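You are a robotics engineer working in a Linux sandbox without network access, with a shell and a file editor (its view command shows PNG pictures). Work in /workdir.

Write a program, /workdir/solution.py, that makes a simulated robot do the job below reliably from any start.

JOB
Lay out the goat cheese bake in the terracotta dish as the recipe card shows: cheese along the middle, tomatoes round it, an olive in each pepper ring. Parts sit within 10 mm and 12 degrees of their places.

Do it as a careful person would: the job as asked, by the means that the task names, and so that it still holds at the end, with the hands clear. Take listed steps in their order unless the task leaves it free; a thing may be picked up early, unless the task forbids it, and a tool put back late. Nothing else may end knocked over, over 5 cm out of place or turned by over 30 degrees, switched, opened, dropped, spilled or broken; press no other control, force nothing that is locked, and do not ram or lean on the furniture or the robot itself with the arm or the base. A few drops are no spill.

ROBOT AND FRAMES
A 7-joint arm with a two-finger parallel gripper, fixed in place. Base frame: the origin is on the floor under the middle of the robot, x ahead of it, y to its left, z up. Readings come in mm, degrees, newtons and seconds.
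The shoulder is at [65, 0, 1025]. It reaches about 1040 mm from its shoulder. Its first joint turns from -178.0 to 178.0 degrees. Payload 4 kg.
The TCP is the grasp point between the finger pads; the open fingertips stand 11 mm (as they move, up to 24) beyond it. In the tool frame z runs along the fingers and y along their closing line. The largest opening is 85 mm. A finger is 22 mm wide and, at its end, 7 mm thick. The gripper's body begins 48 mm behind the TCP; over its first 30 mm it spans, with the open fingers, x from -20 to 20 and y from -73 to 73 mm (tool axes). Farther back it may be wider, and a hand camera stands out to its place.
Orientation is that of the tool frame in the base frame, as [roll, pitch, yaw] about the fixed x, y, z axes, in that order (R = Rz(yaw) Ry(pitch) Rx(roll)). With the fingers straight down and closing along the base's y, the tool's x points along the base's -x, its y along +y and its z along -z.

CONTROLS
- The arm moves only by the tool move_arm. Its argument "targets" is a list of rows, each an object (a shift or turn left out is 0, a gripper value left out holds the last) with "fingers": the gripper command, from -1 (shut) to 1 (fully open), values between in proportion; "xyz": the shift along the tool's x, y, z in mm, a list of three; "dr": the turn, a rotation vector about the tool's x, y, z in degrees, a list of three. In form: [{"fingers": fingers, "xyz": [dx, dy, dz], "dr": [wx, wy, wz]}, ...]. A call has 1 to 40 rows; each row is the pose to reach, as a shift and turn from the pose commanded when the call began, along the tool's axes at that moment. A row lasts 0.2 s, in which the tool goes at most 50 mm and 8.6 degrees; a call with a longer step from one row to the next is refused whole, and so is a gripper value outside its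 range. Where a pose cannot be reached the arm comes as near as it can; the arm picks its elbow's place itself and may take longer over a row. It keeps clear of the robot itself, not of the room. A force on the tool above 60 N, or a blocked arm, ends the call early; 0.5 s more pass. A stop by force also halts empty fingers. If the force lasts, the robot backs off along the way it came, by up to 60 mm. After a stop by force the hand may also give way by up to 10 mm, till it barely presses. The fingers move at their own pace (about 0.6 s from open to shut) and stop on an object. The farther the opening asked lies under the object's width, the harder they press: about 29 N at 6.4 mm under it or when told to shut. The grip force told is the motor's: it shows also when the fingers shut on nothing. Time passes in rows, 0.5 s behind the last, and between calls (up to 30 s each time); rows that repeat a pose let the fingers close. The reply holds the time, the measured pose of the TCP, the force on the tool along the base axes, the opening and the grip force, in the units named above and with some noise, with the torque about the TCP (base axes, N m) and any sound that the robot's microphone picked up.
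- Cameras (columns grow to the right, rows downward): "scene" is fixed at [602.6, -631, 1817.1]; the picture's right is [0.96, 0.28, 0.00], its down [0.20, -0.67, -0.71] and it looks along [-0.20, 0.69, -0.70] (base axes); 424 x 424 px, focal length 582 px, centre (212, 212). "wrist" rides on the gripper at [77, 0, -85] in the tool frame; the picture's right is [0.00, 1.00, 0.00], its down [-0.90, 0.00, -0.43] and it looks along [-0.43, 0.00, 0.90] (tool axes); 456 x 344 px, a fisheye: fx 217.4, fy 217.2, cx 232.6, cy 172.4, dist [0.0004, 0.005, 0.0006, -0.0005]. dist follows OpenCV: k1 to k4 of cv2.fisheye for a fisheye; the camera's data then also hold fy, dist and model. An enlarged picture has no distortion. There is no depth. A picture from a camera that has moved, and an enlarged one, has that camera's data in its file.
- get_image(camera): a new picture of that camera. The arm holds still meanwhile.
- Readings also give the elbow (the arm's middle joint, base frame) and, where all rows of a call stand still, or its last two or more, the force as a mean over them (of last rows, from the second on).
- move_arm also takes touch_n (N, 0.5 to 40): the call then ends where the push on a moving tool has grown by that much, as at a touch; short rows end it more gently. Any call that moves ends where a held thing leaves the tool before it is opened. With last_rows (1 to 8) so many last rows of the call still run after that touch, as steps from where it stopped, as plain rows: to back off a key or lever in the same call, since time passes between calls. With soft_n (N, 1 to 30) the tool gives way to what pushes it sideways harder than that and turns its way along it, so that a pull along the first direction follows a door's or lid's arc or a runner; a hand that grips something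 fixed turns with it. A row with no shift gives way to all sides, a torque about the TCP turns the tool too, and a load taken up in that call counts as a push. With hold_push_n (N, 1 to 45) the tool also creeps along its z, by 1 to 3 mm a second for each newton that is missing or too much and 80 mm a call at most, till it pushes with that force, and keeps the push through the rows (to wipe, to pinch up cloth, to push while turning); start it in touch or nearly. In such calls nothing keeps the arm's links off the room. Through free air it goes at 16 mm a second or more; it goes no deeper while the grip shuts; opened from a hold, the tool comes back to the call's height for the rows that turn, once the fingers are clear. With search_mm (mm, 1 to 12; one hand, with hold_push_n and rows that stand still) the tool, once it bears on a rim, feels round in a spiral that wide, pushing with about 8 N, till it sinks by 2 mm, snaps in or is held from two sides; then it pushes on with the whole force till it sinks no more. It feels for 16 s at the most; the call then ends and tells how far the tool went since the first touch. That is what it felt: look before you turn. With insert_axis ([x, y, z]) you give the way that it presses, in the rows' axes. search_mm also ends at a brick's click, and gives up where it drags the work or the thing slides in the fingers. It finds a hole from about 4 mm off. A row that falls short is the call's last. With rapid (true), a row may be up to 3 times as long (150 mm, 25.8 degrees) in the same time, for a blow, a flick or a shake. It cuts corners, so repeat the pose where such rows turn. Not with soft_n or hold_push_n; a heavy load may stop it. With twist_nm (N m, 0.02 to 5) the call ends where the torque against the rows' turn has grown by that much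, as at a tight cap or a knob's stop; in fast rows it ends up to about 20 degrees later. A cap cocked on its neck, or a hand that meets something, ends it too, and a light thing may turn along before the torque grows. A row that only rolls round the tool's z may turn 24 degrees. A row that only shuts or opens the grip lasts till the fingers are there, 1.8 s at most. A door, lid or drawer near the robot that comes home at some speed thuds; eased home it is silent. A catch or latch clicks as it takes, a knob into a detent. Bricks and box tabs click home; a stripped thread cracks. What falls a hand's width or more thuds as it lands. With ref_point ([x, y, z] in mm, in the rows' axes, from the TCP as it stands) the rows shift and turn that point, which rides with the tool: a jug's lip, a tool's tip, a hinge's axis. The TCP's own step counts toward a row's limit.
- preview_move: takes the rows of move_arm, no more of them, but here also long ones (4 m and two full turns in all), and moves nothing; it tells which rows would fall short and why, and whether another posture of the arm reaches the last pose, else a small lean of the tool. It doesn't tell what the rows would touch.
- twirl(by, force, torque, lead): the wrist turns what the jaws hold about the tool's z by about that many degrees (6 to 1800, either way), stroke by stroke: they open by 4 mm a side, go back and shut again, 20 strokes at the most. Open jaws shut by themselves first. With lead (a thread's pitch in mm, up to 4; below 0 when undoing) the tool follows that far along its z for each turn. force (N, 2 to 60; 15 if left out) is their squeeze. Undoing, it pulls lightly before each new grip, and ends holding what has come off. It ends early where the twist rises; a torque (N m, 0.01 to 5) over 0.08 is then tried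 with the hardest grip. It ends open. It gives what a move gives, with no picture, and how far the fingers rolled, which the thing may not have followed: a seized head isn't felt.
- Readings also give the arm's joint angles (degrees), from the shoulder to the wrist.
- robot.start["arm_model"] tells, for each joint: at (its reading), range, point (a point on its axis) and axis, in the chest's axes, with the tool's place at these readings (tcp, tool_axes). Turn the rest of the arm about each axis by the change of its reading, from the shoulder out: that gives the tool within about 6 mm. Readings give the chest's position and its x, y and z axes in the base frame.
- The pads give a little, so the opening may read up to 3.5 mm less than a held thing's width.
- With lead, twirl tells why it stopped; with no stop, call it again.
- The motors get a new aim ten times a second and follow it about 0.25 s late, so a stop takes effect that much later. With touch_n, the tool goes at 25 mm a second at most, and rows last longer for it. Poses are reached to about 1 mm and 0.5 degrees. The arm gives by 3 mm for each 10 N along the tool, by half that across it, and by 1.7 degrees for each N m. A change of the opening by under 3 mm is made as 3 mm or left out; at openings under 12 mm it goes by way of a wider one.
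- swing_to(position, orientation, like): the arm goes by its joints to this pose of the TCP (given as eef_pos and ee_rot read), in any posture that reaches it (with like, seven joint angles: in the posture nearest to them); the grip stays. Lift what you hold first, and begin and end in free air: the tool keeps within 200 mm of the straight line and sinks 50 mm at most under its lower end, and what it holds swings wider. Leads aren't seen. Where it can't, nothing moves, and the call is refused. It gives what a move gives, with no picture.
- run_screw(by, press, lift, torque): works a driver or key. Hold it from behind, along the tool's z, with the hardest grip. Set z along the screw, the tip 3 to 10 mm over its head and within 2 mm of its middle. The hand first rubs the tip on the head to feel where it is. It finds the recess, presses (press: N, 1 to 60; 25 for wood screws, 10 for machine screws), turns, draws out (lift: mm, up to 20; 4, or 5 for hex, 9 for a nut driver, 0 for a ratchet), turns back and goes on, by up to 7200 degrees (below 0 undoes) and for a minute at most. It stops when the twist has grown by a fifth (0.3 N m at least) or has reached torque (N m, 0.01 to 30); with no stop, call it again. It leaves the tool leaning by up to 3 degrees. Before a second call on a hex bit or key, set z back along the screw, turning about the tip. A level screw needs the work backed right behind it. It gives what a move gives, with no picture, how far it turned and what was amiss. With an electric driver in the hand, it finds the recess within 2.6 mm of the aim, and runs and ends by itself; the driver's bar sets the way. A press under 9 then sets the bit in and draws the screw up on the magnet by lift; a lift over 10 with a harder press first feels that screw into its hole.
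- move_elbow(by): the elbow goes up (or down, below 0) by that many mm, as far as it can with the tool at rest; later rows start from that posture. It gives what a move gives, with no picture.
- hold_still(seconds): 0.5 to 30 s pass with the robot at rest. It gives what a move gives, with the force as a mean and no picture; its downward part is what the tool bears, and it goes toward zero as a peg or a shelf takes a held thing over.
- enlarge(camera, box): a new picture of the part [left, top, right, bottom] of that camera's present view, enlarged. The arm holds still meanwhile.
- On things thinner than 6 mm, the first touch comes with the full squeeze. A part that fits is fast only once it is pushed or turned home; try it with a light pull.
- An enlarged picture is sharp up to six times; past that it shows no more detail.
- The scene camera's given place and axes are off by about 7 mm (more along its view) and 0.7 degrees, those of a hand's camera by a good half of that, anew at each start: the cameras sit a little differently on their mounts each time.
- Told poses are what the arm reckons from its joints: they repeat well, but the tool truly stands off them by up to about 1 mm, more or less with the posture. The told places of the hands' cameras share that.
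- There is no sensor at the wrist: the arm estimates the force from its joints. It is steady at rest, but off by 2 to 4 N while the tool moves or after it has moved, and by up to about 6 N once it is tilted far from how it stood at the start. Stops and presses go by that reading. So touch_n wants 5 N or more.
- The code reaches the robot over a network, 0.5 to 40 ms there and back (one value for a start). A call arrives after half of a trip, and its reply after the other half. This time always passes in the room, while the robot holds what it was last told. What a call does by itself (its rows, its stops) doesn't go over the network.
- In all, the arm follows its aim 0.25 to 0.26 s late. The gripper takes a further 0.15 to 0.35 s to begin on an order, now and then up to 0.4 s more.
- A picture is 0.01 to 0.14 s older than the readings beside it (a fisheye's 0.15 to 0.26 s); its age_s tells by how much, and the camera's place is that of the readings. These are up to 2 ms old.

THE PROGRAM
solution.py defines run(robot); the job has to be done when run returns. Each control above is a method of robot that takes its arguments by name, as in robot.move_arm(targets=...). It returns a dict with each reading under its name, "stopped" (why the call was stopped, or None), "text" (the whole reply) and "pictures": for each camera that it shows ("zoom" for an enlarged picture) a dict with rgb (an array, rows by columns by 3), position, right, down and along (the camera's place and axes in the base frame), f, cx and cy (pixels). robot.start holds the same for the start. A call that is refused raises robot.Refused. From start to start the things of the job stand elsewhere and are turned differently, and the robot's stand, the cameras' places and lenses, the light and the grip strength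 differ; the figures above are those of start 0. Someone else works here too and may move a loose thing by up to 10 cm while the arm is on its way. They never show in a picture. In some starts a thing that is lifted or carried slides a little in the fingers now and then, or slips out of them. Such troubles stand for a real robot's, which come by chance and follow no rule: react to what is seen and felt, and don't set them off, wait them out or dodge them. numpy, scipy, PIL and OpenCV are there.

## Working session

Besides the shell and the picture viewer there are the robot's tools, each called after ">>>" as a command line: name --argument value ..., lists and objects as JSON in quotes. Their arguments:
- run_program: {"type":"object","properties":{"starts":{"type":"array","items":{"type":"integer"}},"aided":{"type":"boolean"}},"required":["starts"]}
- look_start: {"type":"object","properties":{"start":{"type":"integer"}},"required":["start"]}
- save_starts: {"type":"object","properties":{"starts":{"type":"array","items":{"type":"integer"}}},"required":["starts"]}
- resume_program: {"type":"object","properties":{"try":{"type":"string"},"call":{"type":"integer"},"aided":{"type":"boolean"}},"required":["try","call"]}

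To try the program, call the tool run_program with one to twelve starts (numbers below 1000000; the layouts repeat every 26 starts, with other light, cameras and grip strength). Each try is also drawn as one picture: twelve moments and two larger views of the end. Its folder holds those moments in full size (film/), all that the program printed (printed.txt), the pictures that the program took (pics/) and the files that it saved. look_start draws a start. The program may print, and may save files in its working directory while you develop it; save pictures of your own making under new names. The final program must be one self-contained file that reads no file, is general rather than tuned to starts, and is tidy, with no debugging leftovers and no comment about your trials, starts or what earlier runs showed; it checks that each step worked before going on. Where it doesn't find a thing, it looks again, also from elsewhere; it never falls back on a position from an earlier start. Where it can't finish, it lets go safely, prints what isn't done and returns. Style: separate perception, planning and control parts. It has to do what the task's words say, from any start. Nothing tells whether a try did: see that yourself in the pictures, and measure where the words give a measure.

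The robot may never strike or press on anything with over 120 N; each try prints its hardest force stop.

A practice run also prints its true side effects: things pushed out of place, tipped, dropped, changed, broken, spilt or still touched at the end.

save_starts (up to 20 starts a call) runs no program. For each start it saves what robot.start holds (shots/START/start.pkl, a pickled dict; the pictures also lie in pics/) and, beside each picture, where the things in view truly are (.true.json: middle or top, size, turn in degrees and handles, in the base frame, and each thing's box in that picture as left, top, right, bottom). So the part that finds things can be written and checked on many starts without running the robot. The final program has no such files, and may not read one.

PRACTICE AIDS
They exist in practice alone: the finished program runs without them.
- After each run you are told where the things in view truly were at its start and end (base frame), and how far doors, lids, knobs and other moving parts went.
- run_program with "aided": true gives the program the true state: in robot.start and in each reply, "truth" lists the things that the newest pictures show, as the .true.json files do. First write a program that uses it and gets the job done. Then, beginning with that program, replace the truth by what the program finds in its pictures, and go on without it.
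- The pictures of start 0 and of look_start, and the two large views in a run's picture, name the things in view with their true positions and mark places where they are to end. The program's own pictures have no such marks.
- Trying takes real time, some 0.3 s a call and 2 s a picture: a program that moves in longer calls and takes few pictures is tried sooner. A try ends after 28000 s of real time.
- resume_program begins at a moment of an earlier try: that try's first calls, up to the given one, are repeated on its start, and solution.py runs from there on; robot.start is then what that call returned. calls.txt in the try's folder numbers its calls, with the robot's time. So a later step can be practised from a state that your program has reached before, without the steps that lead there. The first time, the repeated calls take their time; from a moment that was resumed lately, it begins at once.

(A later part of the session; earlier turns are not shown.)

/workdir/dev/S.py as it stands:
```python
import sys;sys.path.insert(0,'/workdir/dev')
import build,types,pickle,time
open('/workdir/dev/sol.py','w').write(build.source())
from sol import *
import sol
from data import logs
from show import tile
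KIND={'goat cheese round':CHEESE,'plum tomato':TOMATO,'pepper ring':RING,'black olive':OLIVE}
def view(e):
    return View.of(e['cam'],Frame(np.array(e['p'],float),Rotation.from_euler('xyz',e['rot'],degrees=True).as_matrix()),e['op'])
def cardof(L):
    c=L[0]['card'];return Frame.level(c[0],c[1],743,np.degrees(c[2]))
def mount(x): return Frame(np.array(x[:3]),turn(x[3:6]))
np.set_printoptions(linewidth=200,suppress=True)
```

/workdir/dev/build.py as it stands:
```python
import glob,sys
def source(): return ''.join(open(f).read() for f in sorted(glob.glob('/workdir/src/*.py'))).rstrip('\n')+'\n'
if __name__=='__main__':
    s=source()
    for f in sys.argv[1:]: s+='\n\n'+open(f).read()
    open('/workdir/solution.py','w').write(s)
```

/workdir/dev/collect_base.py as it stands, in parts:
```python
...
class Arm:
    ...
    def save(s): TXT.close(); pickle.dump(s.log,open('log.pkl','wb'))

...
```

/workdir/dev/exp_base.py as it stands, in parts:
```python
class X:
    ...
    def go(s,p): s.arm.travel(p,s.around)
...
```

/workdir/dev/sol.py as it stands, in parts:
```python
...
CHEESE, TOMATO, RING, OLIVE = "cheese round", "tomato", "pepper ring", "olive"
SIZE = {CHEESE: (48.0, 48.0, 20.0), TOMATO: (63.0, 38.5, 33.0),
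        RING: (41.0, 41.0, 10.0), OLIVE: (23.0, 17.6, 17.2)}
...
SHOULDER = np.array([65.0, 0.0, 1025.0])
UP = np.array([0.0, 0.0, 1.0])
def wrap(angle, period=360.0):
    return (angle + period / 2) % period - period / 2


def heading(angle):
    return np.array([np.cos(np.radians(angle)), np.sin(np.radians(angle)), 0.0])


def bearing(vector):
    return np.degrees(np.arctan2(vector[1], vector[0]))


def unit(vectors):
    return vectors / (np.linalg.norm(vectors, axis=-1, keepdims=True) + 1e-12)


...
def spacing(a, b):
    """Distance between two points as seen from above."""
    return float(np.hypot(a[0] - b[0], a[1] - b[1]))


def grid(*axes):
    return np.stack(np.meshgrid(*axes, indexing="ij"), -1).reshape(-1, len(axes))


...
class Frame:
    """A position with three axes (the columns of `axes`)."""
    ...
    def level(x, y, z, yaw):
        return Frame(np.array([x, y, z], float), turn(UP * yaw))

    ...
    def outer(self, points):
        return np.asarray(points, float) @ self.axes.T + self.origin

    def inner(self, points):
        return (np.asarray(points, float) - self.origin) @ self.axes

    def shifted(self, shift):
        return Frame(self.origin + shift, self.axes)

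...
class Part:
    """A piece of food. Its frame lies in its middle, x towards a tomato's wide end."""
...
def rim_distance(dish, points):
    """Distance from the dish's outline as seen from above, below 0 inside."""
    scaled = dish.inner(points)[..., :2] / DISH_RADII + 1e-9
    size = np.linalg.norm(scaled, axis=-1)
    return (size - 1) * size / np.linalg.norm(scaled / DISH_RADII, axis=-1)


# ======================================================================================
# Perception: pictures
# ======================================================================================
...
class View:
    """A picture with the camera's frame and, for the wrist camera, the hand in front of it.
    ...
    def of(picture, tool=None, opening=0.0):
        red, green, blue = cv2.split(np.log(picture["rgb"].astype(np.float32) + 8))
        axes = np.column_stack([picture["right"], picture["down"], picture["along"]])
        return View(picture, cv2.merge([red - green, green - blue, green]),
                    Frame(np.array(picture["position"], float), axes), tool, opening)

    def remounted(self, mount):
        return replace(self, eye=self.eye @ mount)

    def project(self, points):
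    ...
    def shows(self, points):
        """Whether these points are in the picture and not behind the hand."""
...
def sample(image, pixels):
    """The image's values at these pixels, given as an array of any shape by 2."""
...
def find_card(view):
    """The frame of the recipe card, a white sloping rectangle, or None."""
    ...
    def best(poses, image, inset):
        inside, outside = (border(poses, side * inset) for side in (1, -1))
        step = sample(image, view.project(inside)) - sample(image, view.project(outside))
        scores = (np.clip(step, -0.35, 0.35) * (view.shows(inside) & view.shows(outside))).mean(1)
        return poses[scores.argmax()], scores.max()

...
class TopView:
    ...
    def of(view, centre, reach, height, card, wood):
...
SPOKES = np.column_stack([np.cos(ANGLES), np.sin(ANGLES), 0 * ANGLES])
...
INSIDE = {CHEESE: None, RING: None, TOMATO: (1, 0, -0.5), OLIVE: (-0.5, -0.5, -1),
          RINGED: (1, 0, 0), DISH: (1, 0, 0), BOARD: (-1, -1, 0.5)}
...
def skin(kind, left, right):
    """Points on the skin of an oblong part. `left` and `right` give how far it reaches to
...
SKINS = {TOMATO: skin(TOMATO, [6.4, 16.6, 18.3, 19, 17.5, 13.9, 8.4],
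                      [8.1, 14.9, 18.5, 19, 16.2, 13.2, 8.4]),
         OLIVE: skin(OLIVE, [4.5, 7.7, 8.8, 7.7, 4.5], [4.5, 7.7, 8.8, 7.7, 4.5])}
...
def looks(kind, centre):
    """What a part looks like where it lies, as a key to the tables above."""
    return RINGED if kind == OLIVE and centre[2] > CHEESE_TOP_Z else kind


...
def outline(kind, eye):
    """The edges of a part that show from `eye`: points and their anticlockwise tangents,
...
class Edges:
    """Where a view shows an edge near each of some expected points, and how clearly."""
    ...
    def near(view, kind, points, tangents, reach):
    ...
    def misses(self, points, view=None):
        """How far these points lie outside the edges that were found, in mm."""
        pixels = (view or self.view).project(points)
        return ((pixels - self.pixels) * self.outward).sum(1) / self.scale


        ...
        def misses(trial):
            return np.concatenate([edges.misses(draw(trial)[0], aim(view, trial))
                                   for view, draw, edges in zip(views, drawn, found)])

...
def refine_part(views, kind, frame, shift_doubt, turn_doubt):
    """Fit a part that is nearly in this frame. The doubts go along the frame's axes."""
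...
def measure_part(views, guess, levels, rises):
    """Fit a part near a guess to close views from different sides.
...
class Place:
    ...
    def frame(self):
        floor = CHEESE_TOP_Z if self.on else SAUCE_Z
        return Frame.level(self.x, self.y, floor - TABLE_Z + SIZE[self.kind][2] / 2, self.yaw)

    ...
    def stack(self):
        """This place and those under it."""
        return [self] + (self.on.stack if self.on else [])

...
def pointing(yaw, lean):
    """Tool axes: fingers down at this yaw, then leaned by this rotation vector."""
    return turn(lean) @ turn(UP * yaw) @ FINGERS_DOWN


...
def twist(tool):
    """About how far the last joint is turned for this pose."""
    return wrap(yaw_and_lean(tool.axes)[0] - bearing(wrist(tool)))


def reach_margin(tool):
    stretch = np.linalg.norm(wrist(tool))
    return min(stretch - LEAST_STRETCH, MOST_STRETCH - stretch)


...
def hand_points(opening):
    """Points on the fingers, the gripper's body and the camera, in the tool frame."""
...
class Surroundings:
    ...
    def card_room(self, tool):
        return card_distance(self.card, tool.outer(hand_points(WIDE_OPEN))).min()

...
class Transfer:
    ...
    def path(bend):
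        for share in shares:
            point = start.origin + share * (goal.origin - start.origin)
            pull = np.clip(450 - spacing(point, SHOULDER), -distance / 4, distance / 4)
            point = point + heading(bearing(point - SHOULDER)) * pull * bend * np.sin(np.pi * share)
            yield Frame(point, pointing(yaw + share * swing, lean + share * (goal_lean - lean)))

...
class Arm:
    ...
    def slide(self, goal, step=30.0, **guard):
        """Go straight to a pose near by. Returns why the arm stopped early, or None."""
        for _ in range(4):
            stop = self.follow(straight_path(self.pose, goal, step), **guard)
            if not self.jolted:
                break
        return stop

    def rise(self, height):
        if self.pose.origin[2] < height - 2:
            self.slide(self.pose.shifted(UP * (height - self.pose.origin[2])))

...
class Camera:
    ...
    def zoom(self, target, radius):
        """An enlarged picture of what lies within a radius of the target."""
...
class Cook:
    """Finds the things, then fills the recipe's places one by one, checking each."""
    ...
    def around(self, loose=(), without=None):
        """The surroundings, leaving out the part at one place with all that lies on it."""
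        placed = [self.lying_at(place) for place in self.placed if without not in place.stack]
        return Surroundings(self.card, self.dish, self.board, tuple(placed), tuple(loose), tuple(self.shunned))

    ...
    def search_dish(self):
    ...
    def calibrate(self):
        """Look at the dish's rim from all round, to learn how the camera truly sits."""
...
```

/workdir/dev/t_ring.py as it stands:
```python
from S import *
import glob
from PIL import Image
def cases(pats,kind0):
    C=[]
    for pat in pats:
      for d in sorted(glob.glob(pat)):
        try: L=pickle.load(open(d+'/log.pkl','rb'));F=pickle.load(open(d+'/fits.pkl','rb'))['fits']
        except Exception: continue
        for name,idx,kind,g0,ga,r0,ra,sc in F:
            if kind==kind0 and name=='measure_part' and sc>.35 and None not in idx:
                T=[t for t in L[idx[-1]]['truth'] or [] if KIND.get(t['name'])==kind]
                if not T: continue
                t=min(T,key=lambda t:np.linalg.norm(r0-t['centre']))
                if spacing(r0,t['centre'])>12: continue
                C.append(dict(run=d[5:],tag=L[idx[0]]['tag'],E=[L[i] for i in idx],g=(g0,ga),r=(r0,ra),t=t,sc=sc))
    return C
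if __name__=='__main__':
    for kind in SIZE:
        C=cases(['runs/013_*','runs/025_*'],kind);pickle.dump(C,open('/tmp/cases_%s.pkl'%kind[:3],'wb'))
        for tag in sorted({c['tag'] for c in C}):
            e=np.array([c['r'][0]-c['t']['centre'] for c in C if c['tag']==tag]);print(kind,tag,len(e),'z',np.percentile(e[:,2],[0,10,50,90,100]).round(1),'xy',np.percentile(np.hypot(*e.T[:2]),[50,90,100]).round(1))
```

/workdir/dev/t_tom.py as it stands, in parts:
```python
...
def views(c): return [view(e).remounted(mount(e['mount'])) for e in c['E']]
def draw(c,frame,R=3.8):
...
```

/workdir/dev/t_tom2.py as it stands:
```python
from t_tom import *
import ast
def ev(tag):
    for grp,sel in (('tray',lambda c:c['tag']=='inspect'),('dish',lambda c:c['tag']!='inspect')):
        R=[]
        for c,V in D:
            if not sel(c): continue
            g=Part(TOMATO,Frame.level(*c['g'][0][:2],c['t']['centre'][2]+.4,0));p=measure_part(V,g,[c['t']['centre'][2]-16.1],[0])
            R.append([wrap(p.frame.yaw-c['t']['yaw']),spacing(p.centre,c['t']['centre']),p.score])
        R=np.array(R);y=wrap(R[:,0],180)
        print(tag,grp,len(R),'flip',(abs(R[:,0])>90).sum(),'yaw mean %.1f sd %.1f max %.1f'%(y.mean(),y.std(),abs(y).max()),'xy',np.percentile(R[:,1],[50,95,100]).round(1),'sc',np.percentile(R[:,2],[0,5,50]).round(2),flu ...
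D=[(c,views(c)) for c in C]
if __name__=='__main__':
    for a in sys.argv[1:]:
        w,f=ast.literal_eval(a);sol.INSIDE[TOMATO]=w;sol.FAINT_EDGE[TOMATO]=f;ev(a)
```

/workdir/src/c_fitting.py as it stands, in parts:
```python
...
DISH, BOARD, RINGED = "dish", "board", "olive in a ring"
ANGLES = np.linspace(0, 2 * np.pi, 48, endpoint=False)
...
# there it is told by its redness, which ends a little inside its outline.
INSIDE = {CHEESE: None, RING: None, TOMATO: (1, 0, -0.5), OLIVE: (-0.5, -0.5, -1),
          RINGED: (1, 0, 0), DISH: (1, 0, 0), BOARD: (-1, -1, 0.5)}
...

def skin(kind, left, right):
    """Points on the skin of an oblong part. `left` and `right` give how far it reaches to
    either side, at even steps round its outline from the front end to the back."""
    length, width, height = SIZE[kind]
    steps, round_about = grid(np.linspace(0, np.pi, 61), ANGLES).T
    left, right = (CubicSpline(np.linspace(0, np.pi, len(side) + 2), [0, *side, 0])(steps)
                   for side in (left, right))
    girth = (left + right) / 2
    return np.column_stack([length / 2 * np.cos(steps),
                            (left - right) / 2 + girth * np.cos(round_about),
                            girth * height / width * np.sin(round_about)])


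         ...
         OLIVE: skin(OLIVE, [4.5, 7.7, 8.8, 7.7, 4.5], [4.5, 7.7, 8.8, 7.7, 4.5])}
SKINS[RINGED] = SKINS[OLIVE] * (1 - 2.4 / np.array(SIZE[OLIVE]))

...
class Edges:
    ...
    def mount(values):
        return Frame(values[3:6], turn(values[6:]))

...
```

```bash
cd /workdir; cat > dev/t_tom3.py <<'E'
from t_tom import *
sol.INSIDE[TOMATO]=(1,.3,-.2)
R=[]
for c in C:
    if c['tag']=='inspect': continue
    V=views(c);g=Part(TOMATO,Frame.level(*c['g'][0][:2],c['t']['centre'][2]+.4,0));p=measure_part(V,g,[c['t']['centre'][2]-16.1],[0])
    e=p.frame.inner(V[0].eye.origin);e2=p.frame.inner(V[1].eye.origin)
    R.append((wrap(p.frame.yaw-c['t']['yaw']),c,p,e,e2))
R.sort(key=lambda r:r[0])
for r in R[:7]+R[-7:]: print('%.1f'%r[0],r[1]['run'],'tilt',r[1]['t']['tilt'],'z',r[1]['t']['centre'][2],'sc %.2f'%r[2].score,r[3].round(),r[4].round())
print(np.percentile([r[1]['t']['tilt'] for r in R],[0,25,50,75,100]))
W=[draw(r[1],r[2].frame) for r in R[:4]+R[-4:]]
Image.fromarray(np.vstack([np.hstack(W[i:i+2]) for i in range(0,8,2)])).save('view/a.png')
E
python3 dev/t_tom3.py
```

```text
-177.2 030_start12 tilt 0 z 768.0 sc 0.41 [ 67.  64. 269.] [ 28. 157. 269.]
-5.3 030_start6 tilt 0 z 768.0 sc 0.53 [  1. -59. 264.] [  -5. -158.  264.]
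-5.2 030_start6 tilt 0 z 768.0 sc 0.53 [ -1. -59. 264.] [  -7. -158.  264.]
-4.9 030_start1 tilt 0 z 768.0 sc 0.59 [ 63. -64. 277.] [  79. -163.  277.]
-4.7 030_start6 tilt 0 z 768.0 sc 0.53 [-55. -77. 264.] [ -34. -173.  264.]
-4.7 030_start5 tilt 0 z 768.0 sc 0.54 [ 55. -67. 267.] [ 150. -103.  268.]
-3.9 030_start6 tilt 0 z 768.0 sc 0.53 [ 55. -69. 264.] [  15. -160.  265.]
2.9 030_start11 tilt 0 z 768.0 sc 0.63 [ 60.  65. 270.] [155.  95. 271.]
3.0 030_start10 tilt 0 z 768.0 sc 0.55 [ 60.  62. 267.] [153.  99. 269.]
3.0 030_start10 tilt 0 z 768.0 sc 0.60 [ -1.  62. 267.] [ 97.  82. 268.]
3.4 030_start14 tilt 0 z 768.0 sc 0.58 [ 56.  65. 268.] [148. 105. 267.]
4.2 030_start4 tilt 0 z 768.0 sc 0.59 [ 56.  71. 275.] [152.  95. 275.]
4.3 030_start5 tilt 0 z 768.0 sc 0.64 [ 58.  69. 268.] [158.  78. 268.]
5.5 030_start10 tilt 0 z 768.0 sc 0.45 [ 61.  58. 268.] [157.  93. 267.]
[0. 0. 0. 0. 0.]
```

View /workdir/view/a.png

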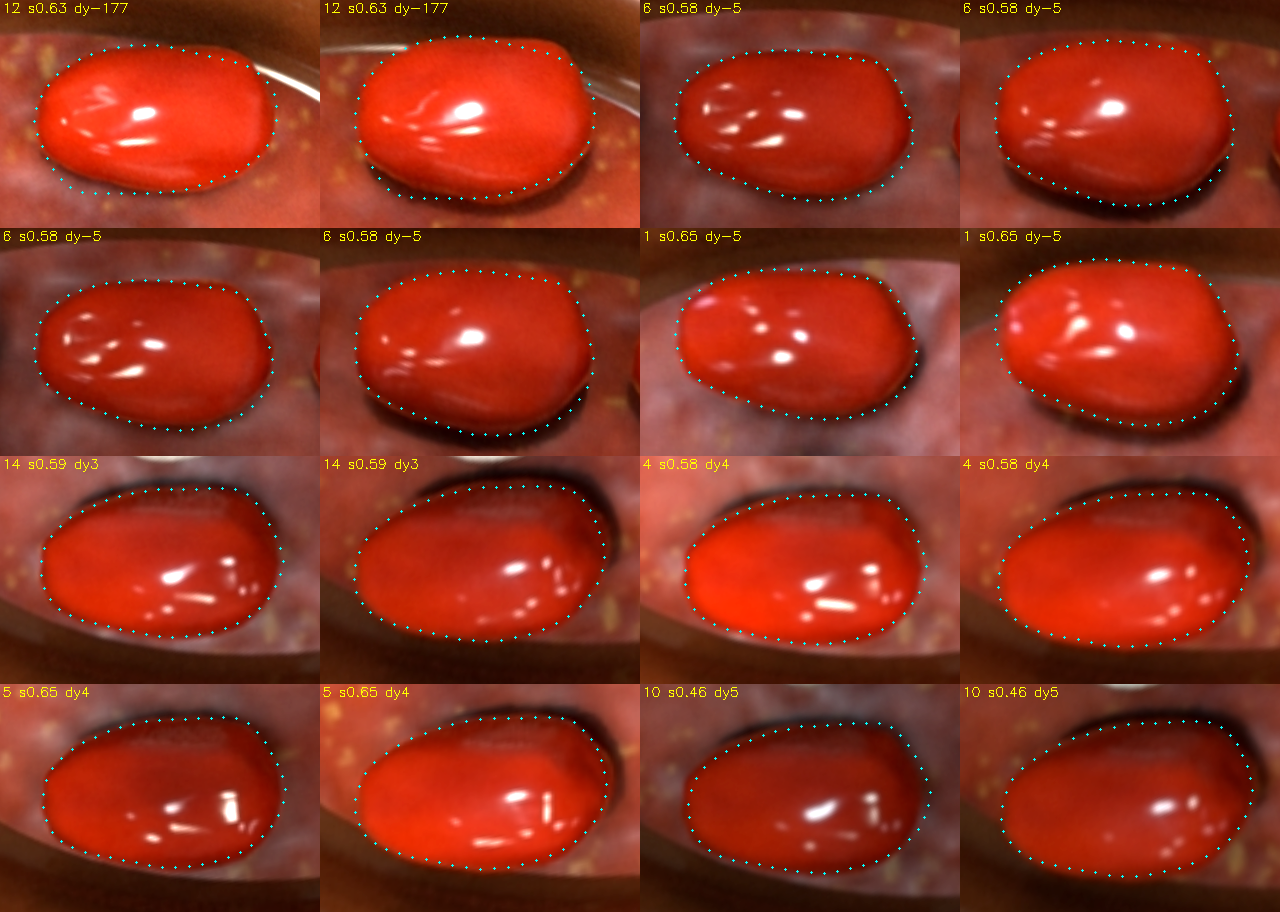

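```bash
cd /workdir; cat > dev/tomfit3.py <<'E'
from t_tom import *
from scipy.optimize import least_squares
sol.INSIDE[TOMATO]=(1,.3,-.2)
data=[(views(c),c) for c in C]
mode=sys.argv[1];N=7
x=np.r_[[6.4,16.6,18.3,19,17.5,13.9,8.4],[8.1,14.9,18.5,19,16.2,13.2,8.4],63,33.,[0]*4];x0=x.copy()
def setx(x):
    sol.SIZE[TOMATO]=(x[14],38.5,x[15]);sk=skin(TOMATO,x[:N],x[N:2*N]);u=sk[:,0]/31.5
    sk[:,2]+=x[16]*u
    if mode=='2': sk[:,2]+=x[17]*u*u+x[18]*sk[:,1]/19+x[19]*u*sk[:,1]/19
    return sk
def poses():
    return [refine_part(V,TOMATO,Frame.level(*c['r'][0][:2],c['t']['centre'][2]+.3,c['t']['yaw']),[3,3,.3],[.01,.01,.01]) for V,c in data]
for reach in (3,3,2.5,2,2,1.5):
    sk=sol.SKINS[TOMATO]=setx(x);obs=[];P=poses()
    off=np.median([p.frame.inner(c['t']['centre']) for p,(V,c) in zip(P,data)],0)*[1,1,0]
    for p,(V,c) in zip(P,data):
        f=Frame(p.frame.outer(off),p.frame.axes)
        for v in V:
            eye=f.inner(v.eye.origin);q,t=outline(TOMATO,eye);idx=((sk[None]-q[:,None])**2).sum(-1).argmin(1)
            obs.append((f,idx,q-sk[idx],Edges.near(v,TOMATO,f.outer(q),t@f.axes.T,reach)))
    def res(x):
        sk=setx(x);return np.concatenate([e.misses(f.outer(sk[i]+d))*e.weights for f,i,d,e in obs]+[np.repeat((x-x0)*np.r_[[.1]*14,.1,.1,[.01]*4],30)])
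    r=least_squares(res,x,loss='cauchy',f_scale=.4,max_nfev=6);x=r.x
    print('off',off.round(2),'score',np.percentile([p.score for p in P],[0,10,50,90]).round(2),'res',np.median(abs(r.fun)).round(2),x[14:].round(1))
print(x[:N].round(1).tolist(),x[N:2*N].round(1).tolist(),x[14:].round(1))
sol.SKINS[TOMATO]=setx(x);sol.SIZE[TOMATO]=(63,38.5,33)
import t_tom2;t_tom2.ev(mode)
E
python3 dev/tomfit3.py 1 > /tmp/a.txt & python3 dev/tomfit3.py 2 > /tmp/b.txt; wait; cat /tmp/a.txt /tmp/b.txt
```

```text
off [ 0.29  0.64 -0.  ] score [0.23 0.49 0.61 0.68] res 0.34 [61.7 30.1 -0.9  0.   0.   0. ]
off [ 0.1   0.11 -0.  ] score [0.26 0.53 0.68 0.75] res 0.33 [61.7 28.4 -0.9  0.   0.   0. ]
off [ 0.16  0.09 -0.  ] score [0.27 0.55 0.68 0.76] res 0.31 [61.8 27.6 -0.9  0.   0.   0. ]
off [ 0.1   0.02 -0.  ] score [0.28 0.55 0.68 0.77] res 0.29 [61.8 27.3 -0.8  0.   0.   0. ]
off [ 0.06  0.02 -0.  ] score [0.28 0.54 0.68 0.77] res 0.29 [61.8 27.3 -0.8  0.   0.   0. ]
off [ 0.07  0.01 -0.  ] score [0.29 0.54 0.68 0.77] res 0.27 [61.8 27.2 -0.7  0.   0.   0. ]
[5.0, 15.5, 17.2, 17.6, 16.8, 13.4, 8.0] [7.7, 15.2, 19.1, 19.4, 17.3, 14.2, 9.7] [61.8 27.2 -0.7  0.   0.   0. ]
1 tray 78 flip 0 yaw mean -0.2 sd 0.6 max 2.0 xy [1.2 2.  2.8] sc [0.55 0.65 0.71]
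1 dish 81 flip 0 yaw mean 0.1 sd 1.3 max 4.9 xy [1.2 2.7 4.6] sc [0.46 0.5  0.68]
off [ 0.29  0.64 -0.  ] score [0.23 0.49 0.61 0.68] res 0.31 [61.6 29.6 -1.   0.1 -0.9 -2.3]
off [ 0.12  0.12 -0.  ] score [0.26 0.57 0.73 0.79] res 0.29 [61.6 29.3 -1.2  0.1 -1.  -2.8]
off [ 0.02  0.01 -0.  ] score [0.26 0.56 0.73 0.8 ] res 0.27 [61.6 29.3 -1.1  0.1 -1.  -3. ]
off [ 0.07  0.05 -0.  ] score [0.26 0.56 0.74 0.81] res 0.27 [61.6 29.1 -1.2  0.1 -1.  -3.1]
off [ 0.04  0.05 -0.  ] score [0.26 0.56 0.73 0.81] res 0.26 [61.6 29.1 -1.2  0.1 -1.  -3.1]
off [ 0.02  0.   -0.  ] score [0.26 0.56 0.74 0.81] res 0.25 [61.6 29.  -1.1  0.1 -0.9 -3.1]
[6.4, 15.8, 18.1, 18.0, 16.7, 13.1, 7.5] [8.2, 15.4, 19.3, 19.4, 17.3, 14.2, 9.9] [61.6 29.  -1.1  0.1 -0.9 -3.1]
2 tray 78 flip 0 yaw mean 0.1 sd 0.5 max 2.9 xy [1.1 2.  2.9] sc [0.6  0.7  0.77]
2 dish 81 flip 1 yaw mean 0.2 sd 1.3 max 4.4 xy [1.2 3.  5. ] sc [0.45 0.53 0.71]
```

```bash
cd /workdir; python3 - <<'E'
s=open('src/c_fitting.py').read()
old=s[s.index("def skin(kind"):s.index("SKINS[RINGED]")]
new='''def skin(length, left, right, flatness, warp=(0, 0, 0)):
    """Points on the skin of an oblong part. `left` and `right` give how far it reaches to
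    either side, at even steps round its outline from the front end to the back. `warp` is
    how it slopes lengthwise and crosswise, and how it twists."""
    steps, round_about = grid(np.linspace(0, np.pi, 61), ANGLES).T
    left, right = (CubicSpline(np.linspace(0, np.pi, len(side) + 2), [0, *side, 0])(steps)
                   for side in (left, right))
    girth = (left + right) / 2
    x, y = length / 2 * np.cos(steps), (left - right) / 2 + girth * np.cos(round_about)
    return np.column_stack([x, y, flatness * girth * np.sin(round_about) + np.dot(warp, [x, y, x * y])])


SKINS = {TOMATO: skin(61.6, [6.4, 15.8, 18.1, 18.0, 16.7, 13.1, 7.5],
                      [8.2, 15.4, 19.3, 19.4, 17.3, 14.2, 9.9], 0.76, (-0.035, -0.05, -0.005)),
         OLIVE: skin(23, [4.5, 7.7, 8.8, 7.7, 4.5], [4.5, 7.7, 8.8, 7.7, 4.5], 0.98)}
'''
s=s.replace(old,new).replace("TOMATO: (1, 0, -0.5)","TOMATO: (1, 0.3, -0.2)")
open('src/c_fitting.py','w').write(s)
E
cat > dev/t_oli2.py <<'E'
from S import *
from t_ring import cases
import os
if not os.path.exists('/tmp/oliall.pkl'): pickle.dump(cases(['runs/030_*','runs/025_*'],OLIVE),open('/tmp/oliall.pkl','wb'))
C=pickle.load(open('/tmp/oliall.pkl','rb'))
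def views(c): return [view(e).remounted(mount(e['mount'])) for e in c['E']]
D=[(c,views(c)) for c in C if c['tag']=='inspect']
def ev(tag,show=0):
    for grp,sel in (('out',lambda c:c['t']['centre'][2]<770),('ring',lambda c:776<c['t']['centre'][2]<782)):
        R=[]
        for c,V in D:
            if not sel(c): continue
            z=c['t']['centre'][2];g=Part(OLIVE,Frame.level(*c['g'][0][:2],z+.4,0));p=measure_part(V,g,[z-8.2],[0])
            R.append([wrap(p.frame.yaw-c['t']['yaw'],180),spacing(p.centre,c['t']['centre']),p.score,wrap(Frame(*c['r']).yaw-c['t']['yaw'],180),c['t']['tilt']])
            if show and abs(R[-1][0])>show: print('   ',c['run'],c['t']['centre'],np.round(R[-1],2))
        R=np.array(R);y=R[:,0]
        print(tag,grp,len(R),'yaw',np.percentile(abs(y),[50,90,97,100]).round(1),'old',np.percentile(abs(R[:,3]),[50,90,97,100]).round(1),'xy',np.percentile(R[:,1],[50,95,100]).round(1),'sc',np.percentile(R[:,2],[0,5,50]).round(2),flush=True)
if __name__=='__main__': ev('new',4)
E
python3 dev/t_oli2.py & python3 dev/t_tom2.py '((1,.3,-.2),.04)'; wait
```

```text
((1,.3,-.2),.04) tray 78 flip 0 yaw mean -0.0 sd 0.6 max 2.9 xy [1.2 2.  2.9] sc [0.6  0.7  0.77]
    030_start14 [296.0, -316.0, 748.0] [-4.28  1.43  0.68 -2.22  0.  ]
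    025_start0 [539.0, 345.0, 749.0] [ 6.47  0.93  0.72  5.74 19.  ]
    025_start15 [795.0, 2.0, 749.0] [15.    1.58  0.58  8.17 75.  ]
    025_start2 [432.0, 320.0, 748.0] [ -8.29   0.73   0.62   2.35 104.  ]
new out 69 yaw [ 0.6  2.   6.4 15. ] old [0.5 1.9 4.6 8.2] xy [1.3 2.2 3. ] sc [0.58 0.68 0.85]
    030_start1 [300.0, 560.0, 780.0] [-4.79  0.55  0.65 -3.46  0.  ]
    030_start16 [286.0, 420.0, 780.0] [-10.92   3.68   0.71 -11.81   0.  ]
    030_start16 [286.0, 420.0, 780.0] [-10.92   3.68   0.71 -11.54   0.  ]
    030_start16 [288.0, 420.0, 780.0] [ -5.51   3.79   0.46 -43.28   0.  ]
    030_start16 [288.0, 420.0, 780.0] [ -5.51   3.79   0.46 -32.88   0.  ]
    030_start16 [289.0, 419.0, 780.0] [17.2   2.93  0.47  0.52  0.  ]
    030_start16 [289.0, 419.0, 780.0] [17.2   2.93  0.47 -0.32  0.  ]
    030_start16 [289.0, 420.0, 780.0] [-22.31   1.78   0.49 -22.77   0.  ]
new ring 84 yaw [ 0.8  3.4 14.1 22.3] old [ 1.1  4.2 30.4 57.7] xy [1.6 2.9 3.8] sc [0.46 0.5  0.83]
((1,.3,-.2),.04) dish 81 flip 1 yaw mean 0.1 sd 1.3 max 4.5 xy [1.2 2.9 3.9] sc [0.45 0.53 0.71]
```

```bash
cd /workdir; cat > dev/t_oli3.py <<'E'
from t_oli2 import *
from PIL import Image
def draw(c,V,frame,sc,R=6):
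    out=[]
    for v in V:
        t=c['t'];f=Frame.level(*t['centre'],t['yaw'])
        x,y=np.meshgrid(np.arange(-21,21,1/R),np.arange(19,-19,-1/R));P=f.outer(np.stack([x,y,0*x],-1))
        im=((sample(v.picture['rgb'],v.project(P))/255)**.6*255).astype(np.uint8);pts,_=outline(looks(OLIVE,frame.origin),frame.inner(v.eye.origin));pts=f.inner(frame.outer(pts))
        e=f.inner(v.eye.origin);pts=e+(pts-e)*(e[2]/(e[2]-pts[:,2:]))
        for p in pts: cv2.circle(im,(int((p[0]+21)*R),int((19-p[1])*R)),1,(0,255,255),-1)
        cv2.putText(im,'%s s%.2f dy%.0f t%d'%(c['run'][9:],sc,wrap(frame.yaw-t['yaw'],180),t['tilt']),(2,12),0,.45,(255,0,0),1);out.append(im)
    return np.hstack(out)
W=[];seen=set()
for c,V in D:
    z=c['t']['centre'][2]
    if z>782 or 770<z<776 or (c['run'],*c['t']['centre']) in seen: continue
    seen.add((c['run'],*c['t']['centre']))
    p=measure_part(V,Part(OLIVE,Frame.level(*c['g'][0][:2],z+.4,0)),[z-8.2],[0])
    if abs(wrap(p.frame.yaw-c['t']['yaw'],180))>4.5: W.append(draw(c,V,p.frame,p.score))
W+=[0*W[0]]*(len(W)%2)
Image.fromarray(np.vstack([np.hstack(W[i:i+2]) for i in range(0,len(W),2)])).save('view/a.png')
E
python3 dev/t_oli3.py
```

```text
(no output)
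```

View /workdir/view/a.png

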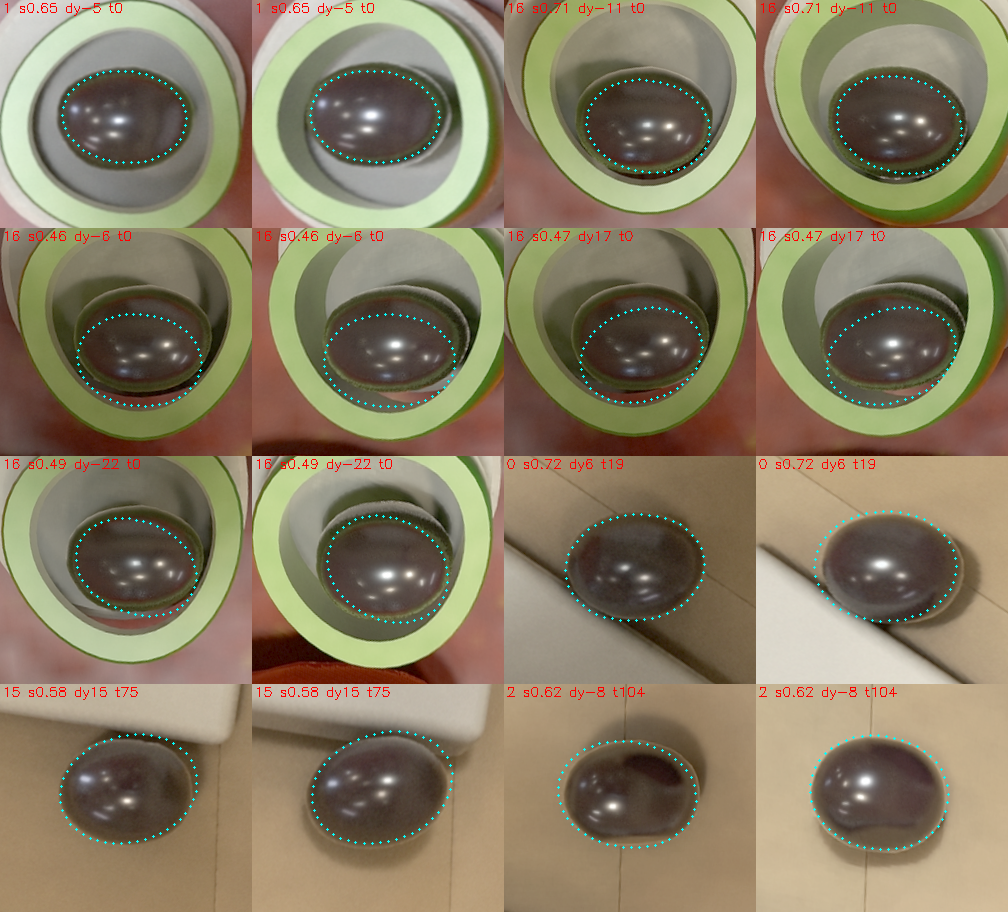

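```bash
cd /workdir; grep -H 'END worst' runs/0[23]*/trace.txt | cut -c6-170; python3 - <<'E'
import json,glob
for s in range(26):
    T=json.load(open(glob.glob(f'shots/{s}/pics/*scene*.true.json')[0]))
    T=T if isinstance(T,list) else T.get('things') or T
    for t in T:
        if t.get('tilt',0)>3: print(s,{k:v for k,v in t.items() if k not in('box',)})
print([t for t in T if 'olive' in t['name']][0])
print([k for k in T[0]],{t['name'] for t in T})
E
```

```text
030_start1/trace.txt: 677.4 END worst 3.2 4.0 : c1/0 c2/0 c2/0 t3/0 t2/1 t1/0 t2/1 t3/3 t2/1 p2/0 p1/0 p2/0 o2/3 o1/4 o1/2
030_start10/trace.txt: 724.3 END worst 4.5 5.5 : c2/0 c1/0 c3/0 t2/2 t3/5 t1/0 t4/6 t3/0 t3/0 p1/0 p1/0 p1/0 o1/3 o2/3 o0/1
030_start11/trace.txt: 651.5 END worst 3.3 3.5 : c3/0 c1/0 c2/0 t2/4 t2/0 t1/1 t3/2 t2/0 t2/0 p1/0 p0/0 p2/0 o3/1 o1/1 o1/0
030_start12/trace.txt: 699.4 END worst 3.2 5.0 : c1/0 c1/0 c1/0 t3/1 t3/2 t1/0 t2/0 t1/0 t1/0 p1/0 p1/0 p1/0 o1/5 o1/3 o3/4
030_start13/trace.txt: 703.7 END worst 4.5 5.0 : c1/0 c2/0 c1/0 t2/2 t3/2 t2/0 t3/2 t3/2 t3/2 p1/0 p1/0 p2/0 o4/5 o4/1 o4/0
030_start14/trace.txt: 756.8 END worst 4.3 5.0 : c4/0 c1/0 c4/0 t2/0 t1/0 t1/1 t1/0 t1/0 t2/0 p0/0 p2/0 p1/0 o1/5 o2/3 o0/0
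030_start16/trace.txt:1117.8 END worst 10.7 6.0 : c8/0 c3/0 c2/0 t3/0 t3/2 t3/1 t2/4 t3/2 t1/2 p6/0 p1/0 p2/0 o11/6 o1/2 o4/4
030_start4/trace.txt: 823.1 END worst 2.9 4.0 : c3/0 c0/0 c2/0 t2/0 t3/1 t2/3 t2/0 t1/2 t2/0 p1/0 p1/0 p2/0 o1/1 o1/4 o1/3
030_start5/trace.txt: 713.1 END worst 4.6 5.0 : c4/0 c0/0 c5/0 t3/2 t2/2 t2/1 t1/0 t0/2 t1/0 p1/0 p1/0 p1/0 o1/3 o0/5 o2/4
030_start6/trace.txt: 663.8 END worst 3.3 4.0 : c3/0 c1/0 c2/0 t2/2 t3/2 t2/1 t2/2 t3/2 t3/1 p3/0 p1/0 p1/0 o3/2 o3/2r82 o2/4
030_start8/trace.txt: 846.8 END worst 3.7 2.0 : c2/0 c1/0 c2/0 t2/2 t2/0 t2/1 t4/2 t2/2 t3/1 p1/0 p1/0 p1/0 o1/2 o1/2 o2/1
030_start9/trace.txt: 678.4 END worst 7.1 7.0 : c2/0 c1/0 c0/0 t3/2 t3/0 t1/1 t3/1 t3/3 t2/1 p1/0 p1/0 p2/0 o1/2 o1/1 o7/7
0 {'name': 'black olive', 'centre': [571.0, 33.0, 748.0], 'size': [23.0, 18.0, 17.0], 'yaw': -62.0, 'tilt': 125, 'foot_top_z': [734.0, 763.0]}
0 {'name': 'black olive', 'centre': [539.0, 345.0, 749.0], 'size': [23.0, 18.0, 17.0], 'yaw': -11.0, 'tilt': 19, 'foot_top_z': [738.0, 760.0]}
2 {'name': 'black olive', 'centre': [432.0, 320.0, 748.0], 'size': [23.0, 18.0, 17.0], 'yaw': 47.0, 'tilt': 104, 'foot_top_z': [735.0, 762.0]}
3 {'name': 'pepper ring', 'centre': [584.0, 292.0, 752.0], 'size': [41.0, 41.0, 10.0], 'yaw': 131.0, 'tilt': 21, 'foot_top_z': [737.0, 767.0]}
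3 {'name': 'goat cheese round', 'centre': [615.0, -45.0, 757.0], 'size': [48.0, 48.0, 20.0], 'yaw': -70.0, 'tilt': 19, 'foot_top_z': [737.0, 776.0]}
4 {'name': 'goat cheese round', 'centre': [744.0, 75.0, 758.0], 'size': [48.0, 48.0, 20.0], 'yaw': 171.0, 'tilt': 24, 'foot_top_z': [736.0, 781.0]}
5 {'name': 'goat cheese round', 'centre': [531.0, -82.0, 756.0], 'size': [48.0, 48.0, 20.0], 'yaw': -160.0, 'tilt': 17, 'foot_top_z': [737.0, 775.0]}
7 {'name': 'goat cheese round', 'centre': [652.0, 321.0, 756.0], 'size': [48.0, 48.0, 20.0], 'yaw': 129.0, 'tilt': 16, 'foot_top_z': [739.0, 773.0]}
7 {'name': 'black olive', 'centre': [670.0, 153.0, 749.0], 'size': [23.0, 18.0, 17.0], 'yaw': 8.0, 'tilt': 53, 'foot_top_z': [736.0, 761.0]}
9 {'name': 'goat cheese round', 'centre': [599.0, -139.0, 756.0], 'size': [48.0, 48.0, 20.0], 'yaw': -54.0, 'tilt': 17, 'foot_top_z': [739.0, 774.0]}
9 {'name': 'goat cheese round', 'centre': [818.0, 78.0, 757.0], 'size': [48.0, 48.0, 20.0], 'yaw': -122.0, 'tilt': 18, 'foot_top_z': [738.0, 775.0]}
9 {'name': 'pepper ring', 'centre': [753.0, -39.0, 753.0], 'size': [41.0, 41.0, 10.0], 'yaw': 50.0, 'tilt': 24, 'foot_top_z': [739.0, 766.0]}
11 {'name': 'goat cheese round', 'centre': [639.0, 328.0, 757.0], 'size': [48.0, 48.0, 20.0], 'yaw': -19.0, 'tilt': 18, 'foot_top_z': [737.0, 776.0]}
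14 {'name': 'pepper ring', 'centre': [294.0, -155.0, 751.0], 'size': [41.0, 41.0, 10.0], 'yaw': 28.0, 'tilt': 19, 'foot_top_z': [738.0, 765.0]}
15 {'name': 'black olive', 'centre': [795.0, 2.0, 749.0], 'size': [23.0, 18.0, 17.0], 'yaw': 47.0, 'tilt': 75, 'foot_top_z': [734.0, 764.0]}
17 {'name': 'goat cheese round', 'centre': [518.0, -55.0, 756.0], 'size': [48.0, 48.0, 20.0], 'yaw': -35.0, 'tilt': 18, 'foot_top_z': [739.0, 774.0]}
18 {'name': 'pepper ring', 'centre': [741.0, 93.0, 754.0], 'size': [41.0, 41.0, 10.0], 'yaw': -153.0, 'tilt': 27, 'foot_top_z': [737.0, 770.0]}
19 {'name': 'goat cheese round', 'centre': [670.0, -88.0, 757.0], 'size': [48.0, 48.0, 20.0], 'yaw': -100.0, 'tilt': 21, 'foot_top_z': [736.0, 779.0]}
19 {'name': 'pepper ring', 'centre': [588.0, 188.0, 755.0], 'size': [41.0, 41.0, 10.0], 'yaw': -166.0, 'tilt': 34, 'foot_top_z': [736.0, 775.0]}
20 {'name': 'pepper ring', 'centre': [515.0, 170.0, 753.0], 'size': [41.0, 41.0, 10.0], 'yaw': -105.0, 'tilt': 24, 'foot_top_z': [737.0, 769.0]}
20 {'name': 'black olive', 'centre': [666.0, 76.0, 748.0], 'size': [23.0, 18.0, 17.0], 'yaw': -149.0, 'tilt': 125, 'foot_top_z': [734.0, 763.0]}
23 {'name': 'goat cheese round', 'centre': [371.0, 91.0, 756.0], 'size': [48.0, 48.0, 20.0], 'yaw': 142.0, 'tilt': 18, 'foot_top_z': [739.0, 774.0]}
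24 {'name': 'pepper ring', 'centre': [517.0, 101.0, 754.0], 'size': [41.0, 41.0, 10.0], 'yaw': -25.0, 'tilt': 27, 'foot_top_z': [737.0, 770.0]}
25 {'name': 'pepper ring', 'centre': [532.0, -51.0, 755.0], 'size': [41.0, 41.0, 10.0], 'yaw': -80.0, 'tilt': 31, 'foot_top_z': [736.0, 774.0]}
{'name': 'black olive', 'centre': [655.0, -106.0, 748.0], 'size': [23.0, 18.0, 17.0], 'yaw': -52.0, 'tilt': 0, 'foot_top_z': [740.0, 757.0], 'box': [275, 346, 286, 357]}
['name', 'centre', 'size', 'yaw', 'tilt', 'foot_top_z', 'box'] {'black olive', 'terracotta dish', 'plum tomato', 'pepper ring', 'goat cheese round'}
```

```bash
cd /workdir; cat dev/exp_base.py | head -40; cat > dev/exp14.py <<'E'
import pickle
def run(robot):
    np.set_printoptions(suppress=True,precision=1)
    cook=Cook(robot);cook.card=find_card(View.of(robot.start['pictures']['scene']));cook.arm.rise(1075);cook.search_dish();cook.calibrate()
    T=[t for t in robot.start['truth'] if 'olive' in t['name']];out=[]
    for t in T:
        X=np.array(t['centre'])
        for tilt,az in [(0,0),(25,90),(45,90),(25,270),(45,270),(45,0),(45,180)]:
            d=np.cos(np.radians(tilt))*UP+np.sin(np.radians(tilt))*heading(t['yaw']+az)
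            eye=X+d*(150 if tilt<40 else 185);best=None
            for yaw,lean in product(range(-130,131,10),(0,-10,10,-20,20)):
                out_=heading(bearing(eye-SHOULDER));axes=pointing(bearing(out_)+yaw,np.cross(out_,UP)*lean)
                tool=Frame(eye-axes@cook.camera.seat.origin,axes)
                v=replace(cook.camera.plain,eye=tool@cook.camera.seat,tool=tool,opening=85.)
                if reach_margin(tool)>0 and abs(twist(tool))<135 and v.shows(X+18*SPOKES).all() and tool.outer(hand_points(85.))[:,2].min()>778 and cook.around().card_room(tool)>25 and rim_distance(cook.dish,tool.outer(hand_points(85.))[:100]).min()>10:
                    c=abs(lean)/10+abs(yaw)/200-3*unit(v.eye.inner(X))[2]
                    if best is None or c<best[0]: best=(c,tool)
            if best is None: continue
            try: cook.go(best[1].shifted(UP*40));cook.arm.slide(best[1])
            except Trouble as e: print(e);continue
            v=cook.camera.zoom(X,20);out.append(dict(t=t,tilt=tilt,az=az,pic=v.picture,eye=(v.eye.origin,v.eye.axes)))
    pickle.dump(out,open('ol.pkl','wb'));cook.arm.rise(900)
E
python3 dev/build.py dev/exp14.py
```

```text
class X:
    def __init__(s,robot):
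        s.r=robot;s.arm=Arm(robot);s.around=Surroundings(Frame.level(5000,5000,0,45));s.truth=robot.start.get('truth');np.set_printoptions(suppress=True,precision=1)
    def see(s):
        s.truth=s.r.get_image(camera='wrist')['truth']
    def thing(s,name,near):
        return min((t for t in s.truth if name in t['name']),key=lambda t:spacing(t['centre'],near))
    def down(s,xy,z,yaw,period=180,bias=0):
        b=bearing(np.array([xy[0],xy[1],0])-SHOULDER)+bias
        return Frame(np.array([xy[0],xy[1],z],float),pointing(b+wrap(yaw-b,period),np.zeros(3)))
    def go(s,p): s.arm.travel(p,s.around)
    def st(s):
        r=s.arm.reading;return '%.1f>%.1f:%.1f%s'%(s.arm.aimed_opening,r['opening'],r['gripper_force'],'!' if r['stopped'] else '')
    def wait(s,t=1.0):
        s.arm.reading=s.r.hold_still(seconds=t)
    def set(s,o):
        s.arm.aimed_opening=o;s.arm.follow([s.arm.pose]);a=s.st();s.wait();return a+' ~'+s.st().split('>')[1]
```

>>> run_program --starts '[0,2,7]' --aided true

```text
start 0: the program ran to its end; ended at 163 s after 106 calls; force stops 0; side effects: none; picture: runs/033_start0/film.png
truly, at the start (base frame, mm): terracotta dish middle [320.0, 467.0, 762.0], turned -2.0 degrees; plum tomato middle [-31.0, 642.0, 760.0], turned 48.0 degrees; plum tomato middle [33.0, 578.0, 760.0], turned 54.0 degrees; plum tomato middle [30.0, 702.0, 760.0], turned 51.0 degrees; plum tomato middle [93.0, 638.0, 760.0], turned 38.0 degrees; plum tomato middle [90.0, 762.0, 760.0], turned 40.0 degrees; plum tomato middle [153.0, 698.0, 760.0], turned 54.0 degrees; goat cheese round middle [662.0, 278.0, 750.0], turned 77.0 degrees; pepper ring middle [656.0, 55.0, 745.0], turned 20.0 degrees; black olive middle [571.0, 33.0, 748.0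], turned -62.0 degrees; goat cheese round middle [233.0, 198.0, 750.0], turned 47.0 degrees; pepper ring middle [300.0, 151.0, 745.0], turned -64.0 degrees; black olive middle [403.0, 34.0, 748.0], turned 169.0 degrees; goat cheese round middle [450.0, 93.0, 762.0], turned -122.0 degrees; pepper ring middle [400.0, 161.0, 757.0], turned -20.0 degrees; black olive middle [539.0, 345.0, 749.0], turned -11.0 degrees
truly, at the end (base frame, mm): terracotta dish middle [320.0, 467.0, 762.0], turned -2.0 degrees; plum tomato middle [33.0, 578.0, 760.0], turned 54.0 degrees; plum tomato middle [30.0, 702.0, 760.0], turned 51.0 degrees; plum tomato middle [93.0, 638.0, 760.0], turned 38.0 degrees; plum tomato middle [90.0, 762.0, 760.0], turned 40.0 degrees; plum tomato middle [153.0, 698.0, 760.0], turned 54.0 degrees; goat cheese round middle [662.0, 278.0, 750.0], turned 77.0 degrees; pepper ring middle [656.0, 55.0, 745.0], turned 20.0 degrees; black olive middle [571.0, 33.0, 748.0], turned -62.0 degrees; goat cheese round middle [233.0, 198.0, 750.0], turned 47.0 degrees; pepper ring middle [300.0, 151.0, 745.0], turned -64.0 degrees; black olive middle [403.0, 34.0, 748.0], turned 169.0 degrees; goat cheese round middle [450.0, 93.0, 762.0], turned -122.0 degrees; pepper ring middle [400.0, 161.0, 757.0], turned -20.0 degrees; black olive middle [539.0, 345.0, 749.0], turned -11.0 degrees; prep board middle [502.0, 177.0, 746.0], turned -45.0 degrees

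start 2: the program ran to its end; ended at 163 s after 104 calls; force stops 0; side effects: none; picture: runs/033_start2/film.png
truly, at the start (base frame, mm): terracotta dish middle [352.0, 500.0, 762.0], turned 136.0 degrees; plum tomato middle [-30.0, 700.0, 760.0], turned 32.0 degrees; plum tomato middle [14.0, 622.0, 760.0], turned 39.0 degrees; plum tomato middle [45.0, 742.0, 760.0], turned 36.0 degrees; plum tomato middle [88.0, 663.0, 760.0], turned 22.0 degrees; plum tomato middle [119.0, 783.0, 760.0], turned 24.0 degrees; plum tomato middle [163.0, 704.0, 760.0], turned 38.0 degrees; goat cheese round middle [550.0, 302.0, 762.0], turned -5.0 degrees; pepper ring middle [299.0, 322.0, 745.0], turned 28.0 degrees; black olive middle [308.0, 204.0, 748.0], turned -129.0 degrees; goat cheese round middle [578.0, 182.0, 762.0], turned 32.0 degrees; pepper ring middle [701.0, 110.0, 745.0], turned 99.0 degrees; black olive middle [432.0, 320.0, 748.0], turned 47.0 degrees; goat cheese round middle [482.0, 226.0, 762.0], turned -148.0 degrees; pepper ring middle [767.0, 301.0, 745.0], turned 133.0 degrees; black olive middle [418.0, 104.0, 748.0], turned -94.0 degrees
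truly, at the end (base frame, mm): terracotta dish middle [352.0, 500.0, 762.0], turned 136.0 degrees; plum tomato middle [-30.0, 700.0, 760.0], turned 32.0 degrees; plum tomato middle [14.0, 622.0, 760.0], turned 39.0 degrees; plum tomato middle [45.0, 742.0, 760.0], turned 36.0 degrees; plum tomato middle [88.0, 663.0, 760.0], turned 22.0 degrees; plum tomato middle [119.0, 783.0, 760.0], turned 24.0 degrees; plum tomato middle [163.0, 704.0, 760.0], turned 38.0 degrees; goat cheese round middle [550.0, 302.0, 762.0], turned -5.0 degrees; pepper ring middle [299.0, 322.0, 745.0], turned 28.0 degrees; black olive middle [308.0, 204.0, 748.0], turned -129.0 degrees; goat cheese round middle [578.0, 182.0, 762.0], turned 32.0 degrees; pepper ring middle [701.0, 110.0, 745.0], turned 99.0 degrees; black olive middle [432.0, 320.0, 748.0], turned 47.0 degrees; goat cheese round middle [482.0, 226.0, 762.0], turned -148.0 degrees; pepper ring middle [767.0, 301.0, 745.0], turned 133.0 degrees; black olive middle [418.0, 104.0, 748.0], turned -94.0 degrees

start 7: the program ran to its end; ended at 184 s after 116 calls; force stops 0; side effects: none; picture: runs/033_start7/film.png
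truly, at the start (base frame, mm): terracotta dish middle [337.0, 441.0, 762.0], turned -123.0 degrees; plum tomato middle [9.0, 649.0, 760.0], turned 40.0 degrees; plum tomato middle [64.0, 577.0, 760.0], turned 47.0 degrees; plum tomato middle [77.0, 700.0, 760.0], turned 44.0 degrees; plum tomato middle [132.0, 628.0, 760.0], turned 30.0 degrees; plum tomato middle [145.0, 751.0, 760.0], turned 32.0 degrees; plum tomato middle [199.0, 680.0, 760.0], turned 46.0 degrees; goat cheese round middle [430.0, 79.0, 750.0], turned 87.0 degrees; pepper ring middle [467.0, 240.0, 757.0], turned 146.0 degrees; black olive middle [552.0, 25.0, 748.0], turned -32.0 degrees; goat cheese round middle [652.0, 321.0, 756.0], turned 129.0 degrees; pepper ring middle [577.0, 113.0, 757.0], turned 62.0 degrees; black olive middle [670.0, 153.0, 749.0], turned 8.0 degrees; goat cheese round middle [585.0, 409.0, 750.0], turned 14.0 degrees; pepper ring middle [663.0, 236.0, 757.0], turned -154.0 degrees; black olive middle [483.0, 344.0, 748.0], turned -73.0 degrees
truly, at the end (base frame, mm): terracotta dish middle [337.0, 441.0, 762.0], turned -123.0 degrees; plum tomato middle [9.0, 649.0, 760.0], turned 40.0 degrees; plum tomato middle [64.0, 577.0, 760.0], turned 47.0 degrees; plum tomato middle [77.0, 700.0, 760.0], turned 44.0 degrees; plum tomato middle [132.0, 628.0, 760.0], turned 30.0 degrees; plum tomato middle [145.0, 751.0, 760.0], turned 32.0 degrees; plum tomato middle [199.0, 680.0, 760.0], turned 46.0 degrees; goat cheese round middle [430.0, 79.0, 750.0], turned 87.0 degrees; pepper ring middle [467.0, 240.0, 757.0], turned 146.0 degrees; black olive middle [552.0, 25.0, 748.0], turned -32.0 degrees; goat cheese round middle [652.0, 321.0, 756.0], turned 129.0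 degrees; pepper ring middle [577.0, 113.0, 757.0], turned 62.0 degrees; goat cheese round middle [585.0, 409.0, 750.0], turned 14.0 degrees; pepper ring middle [663.0, 236.0, 757.0], turned -154.0 degrees; black olive middle [483.0, 344.0, 748.0], turned -73.0 degrees; recipe card middle [615.0, 638.0, 873.0], turned -39.0 degrees
```

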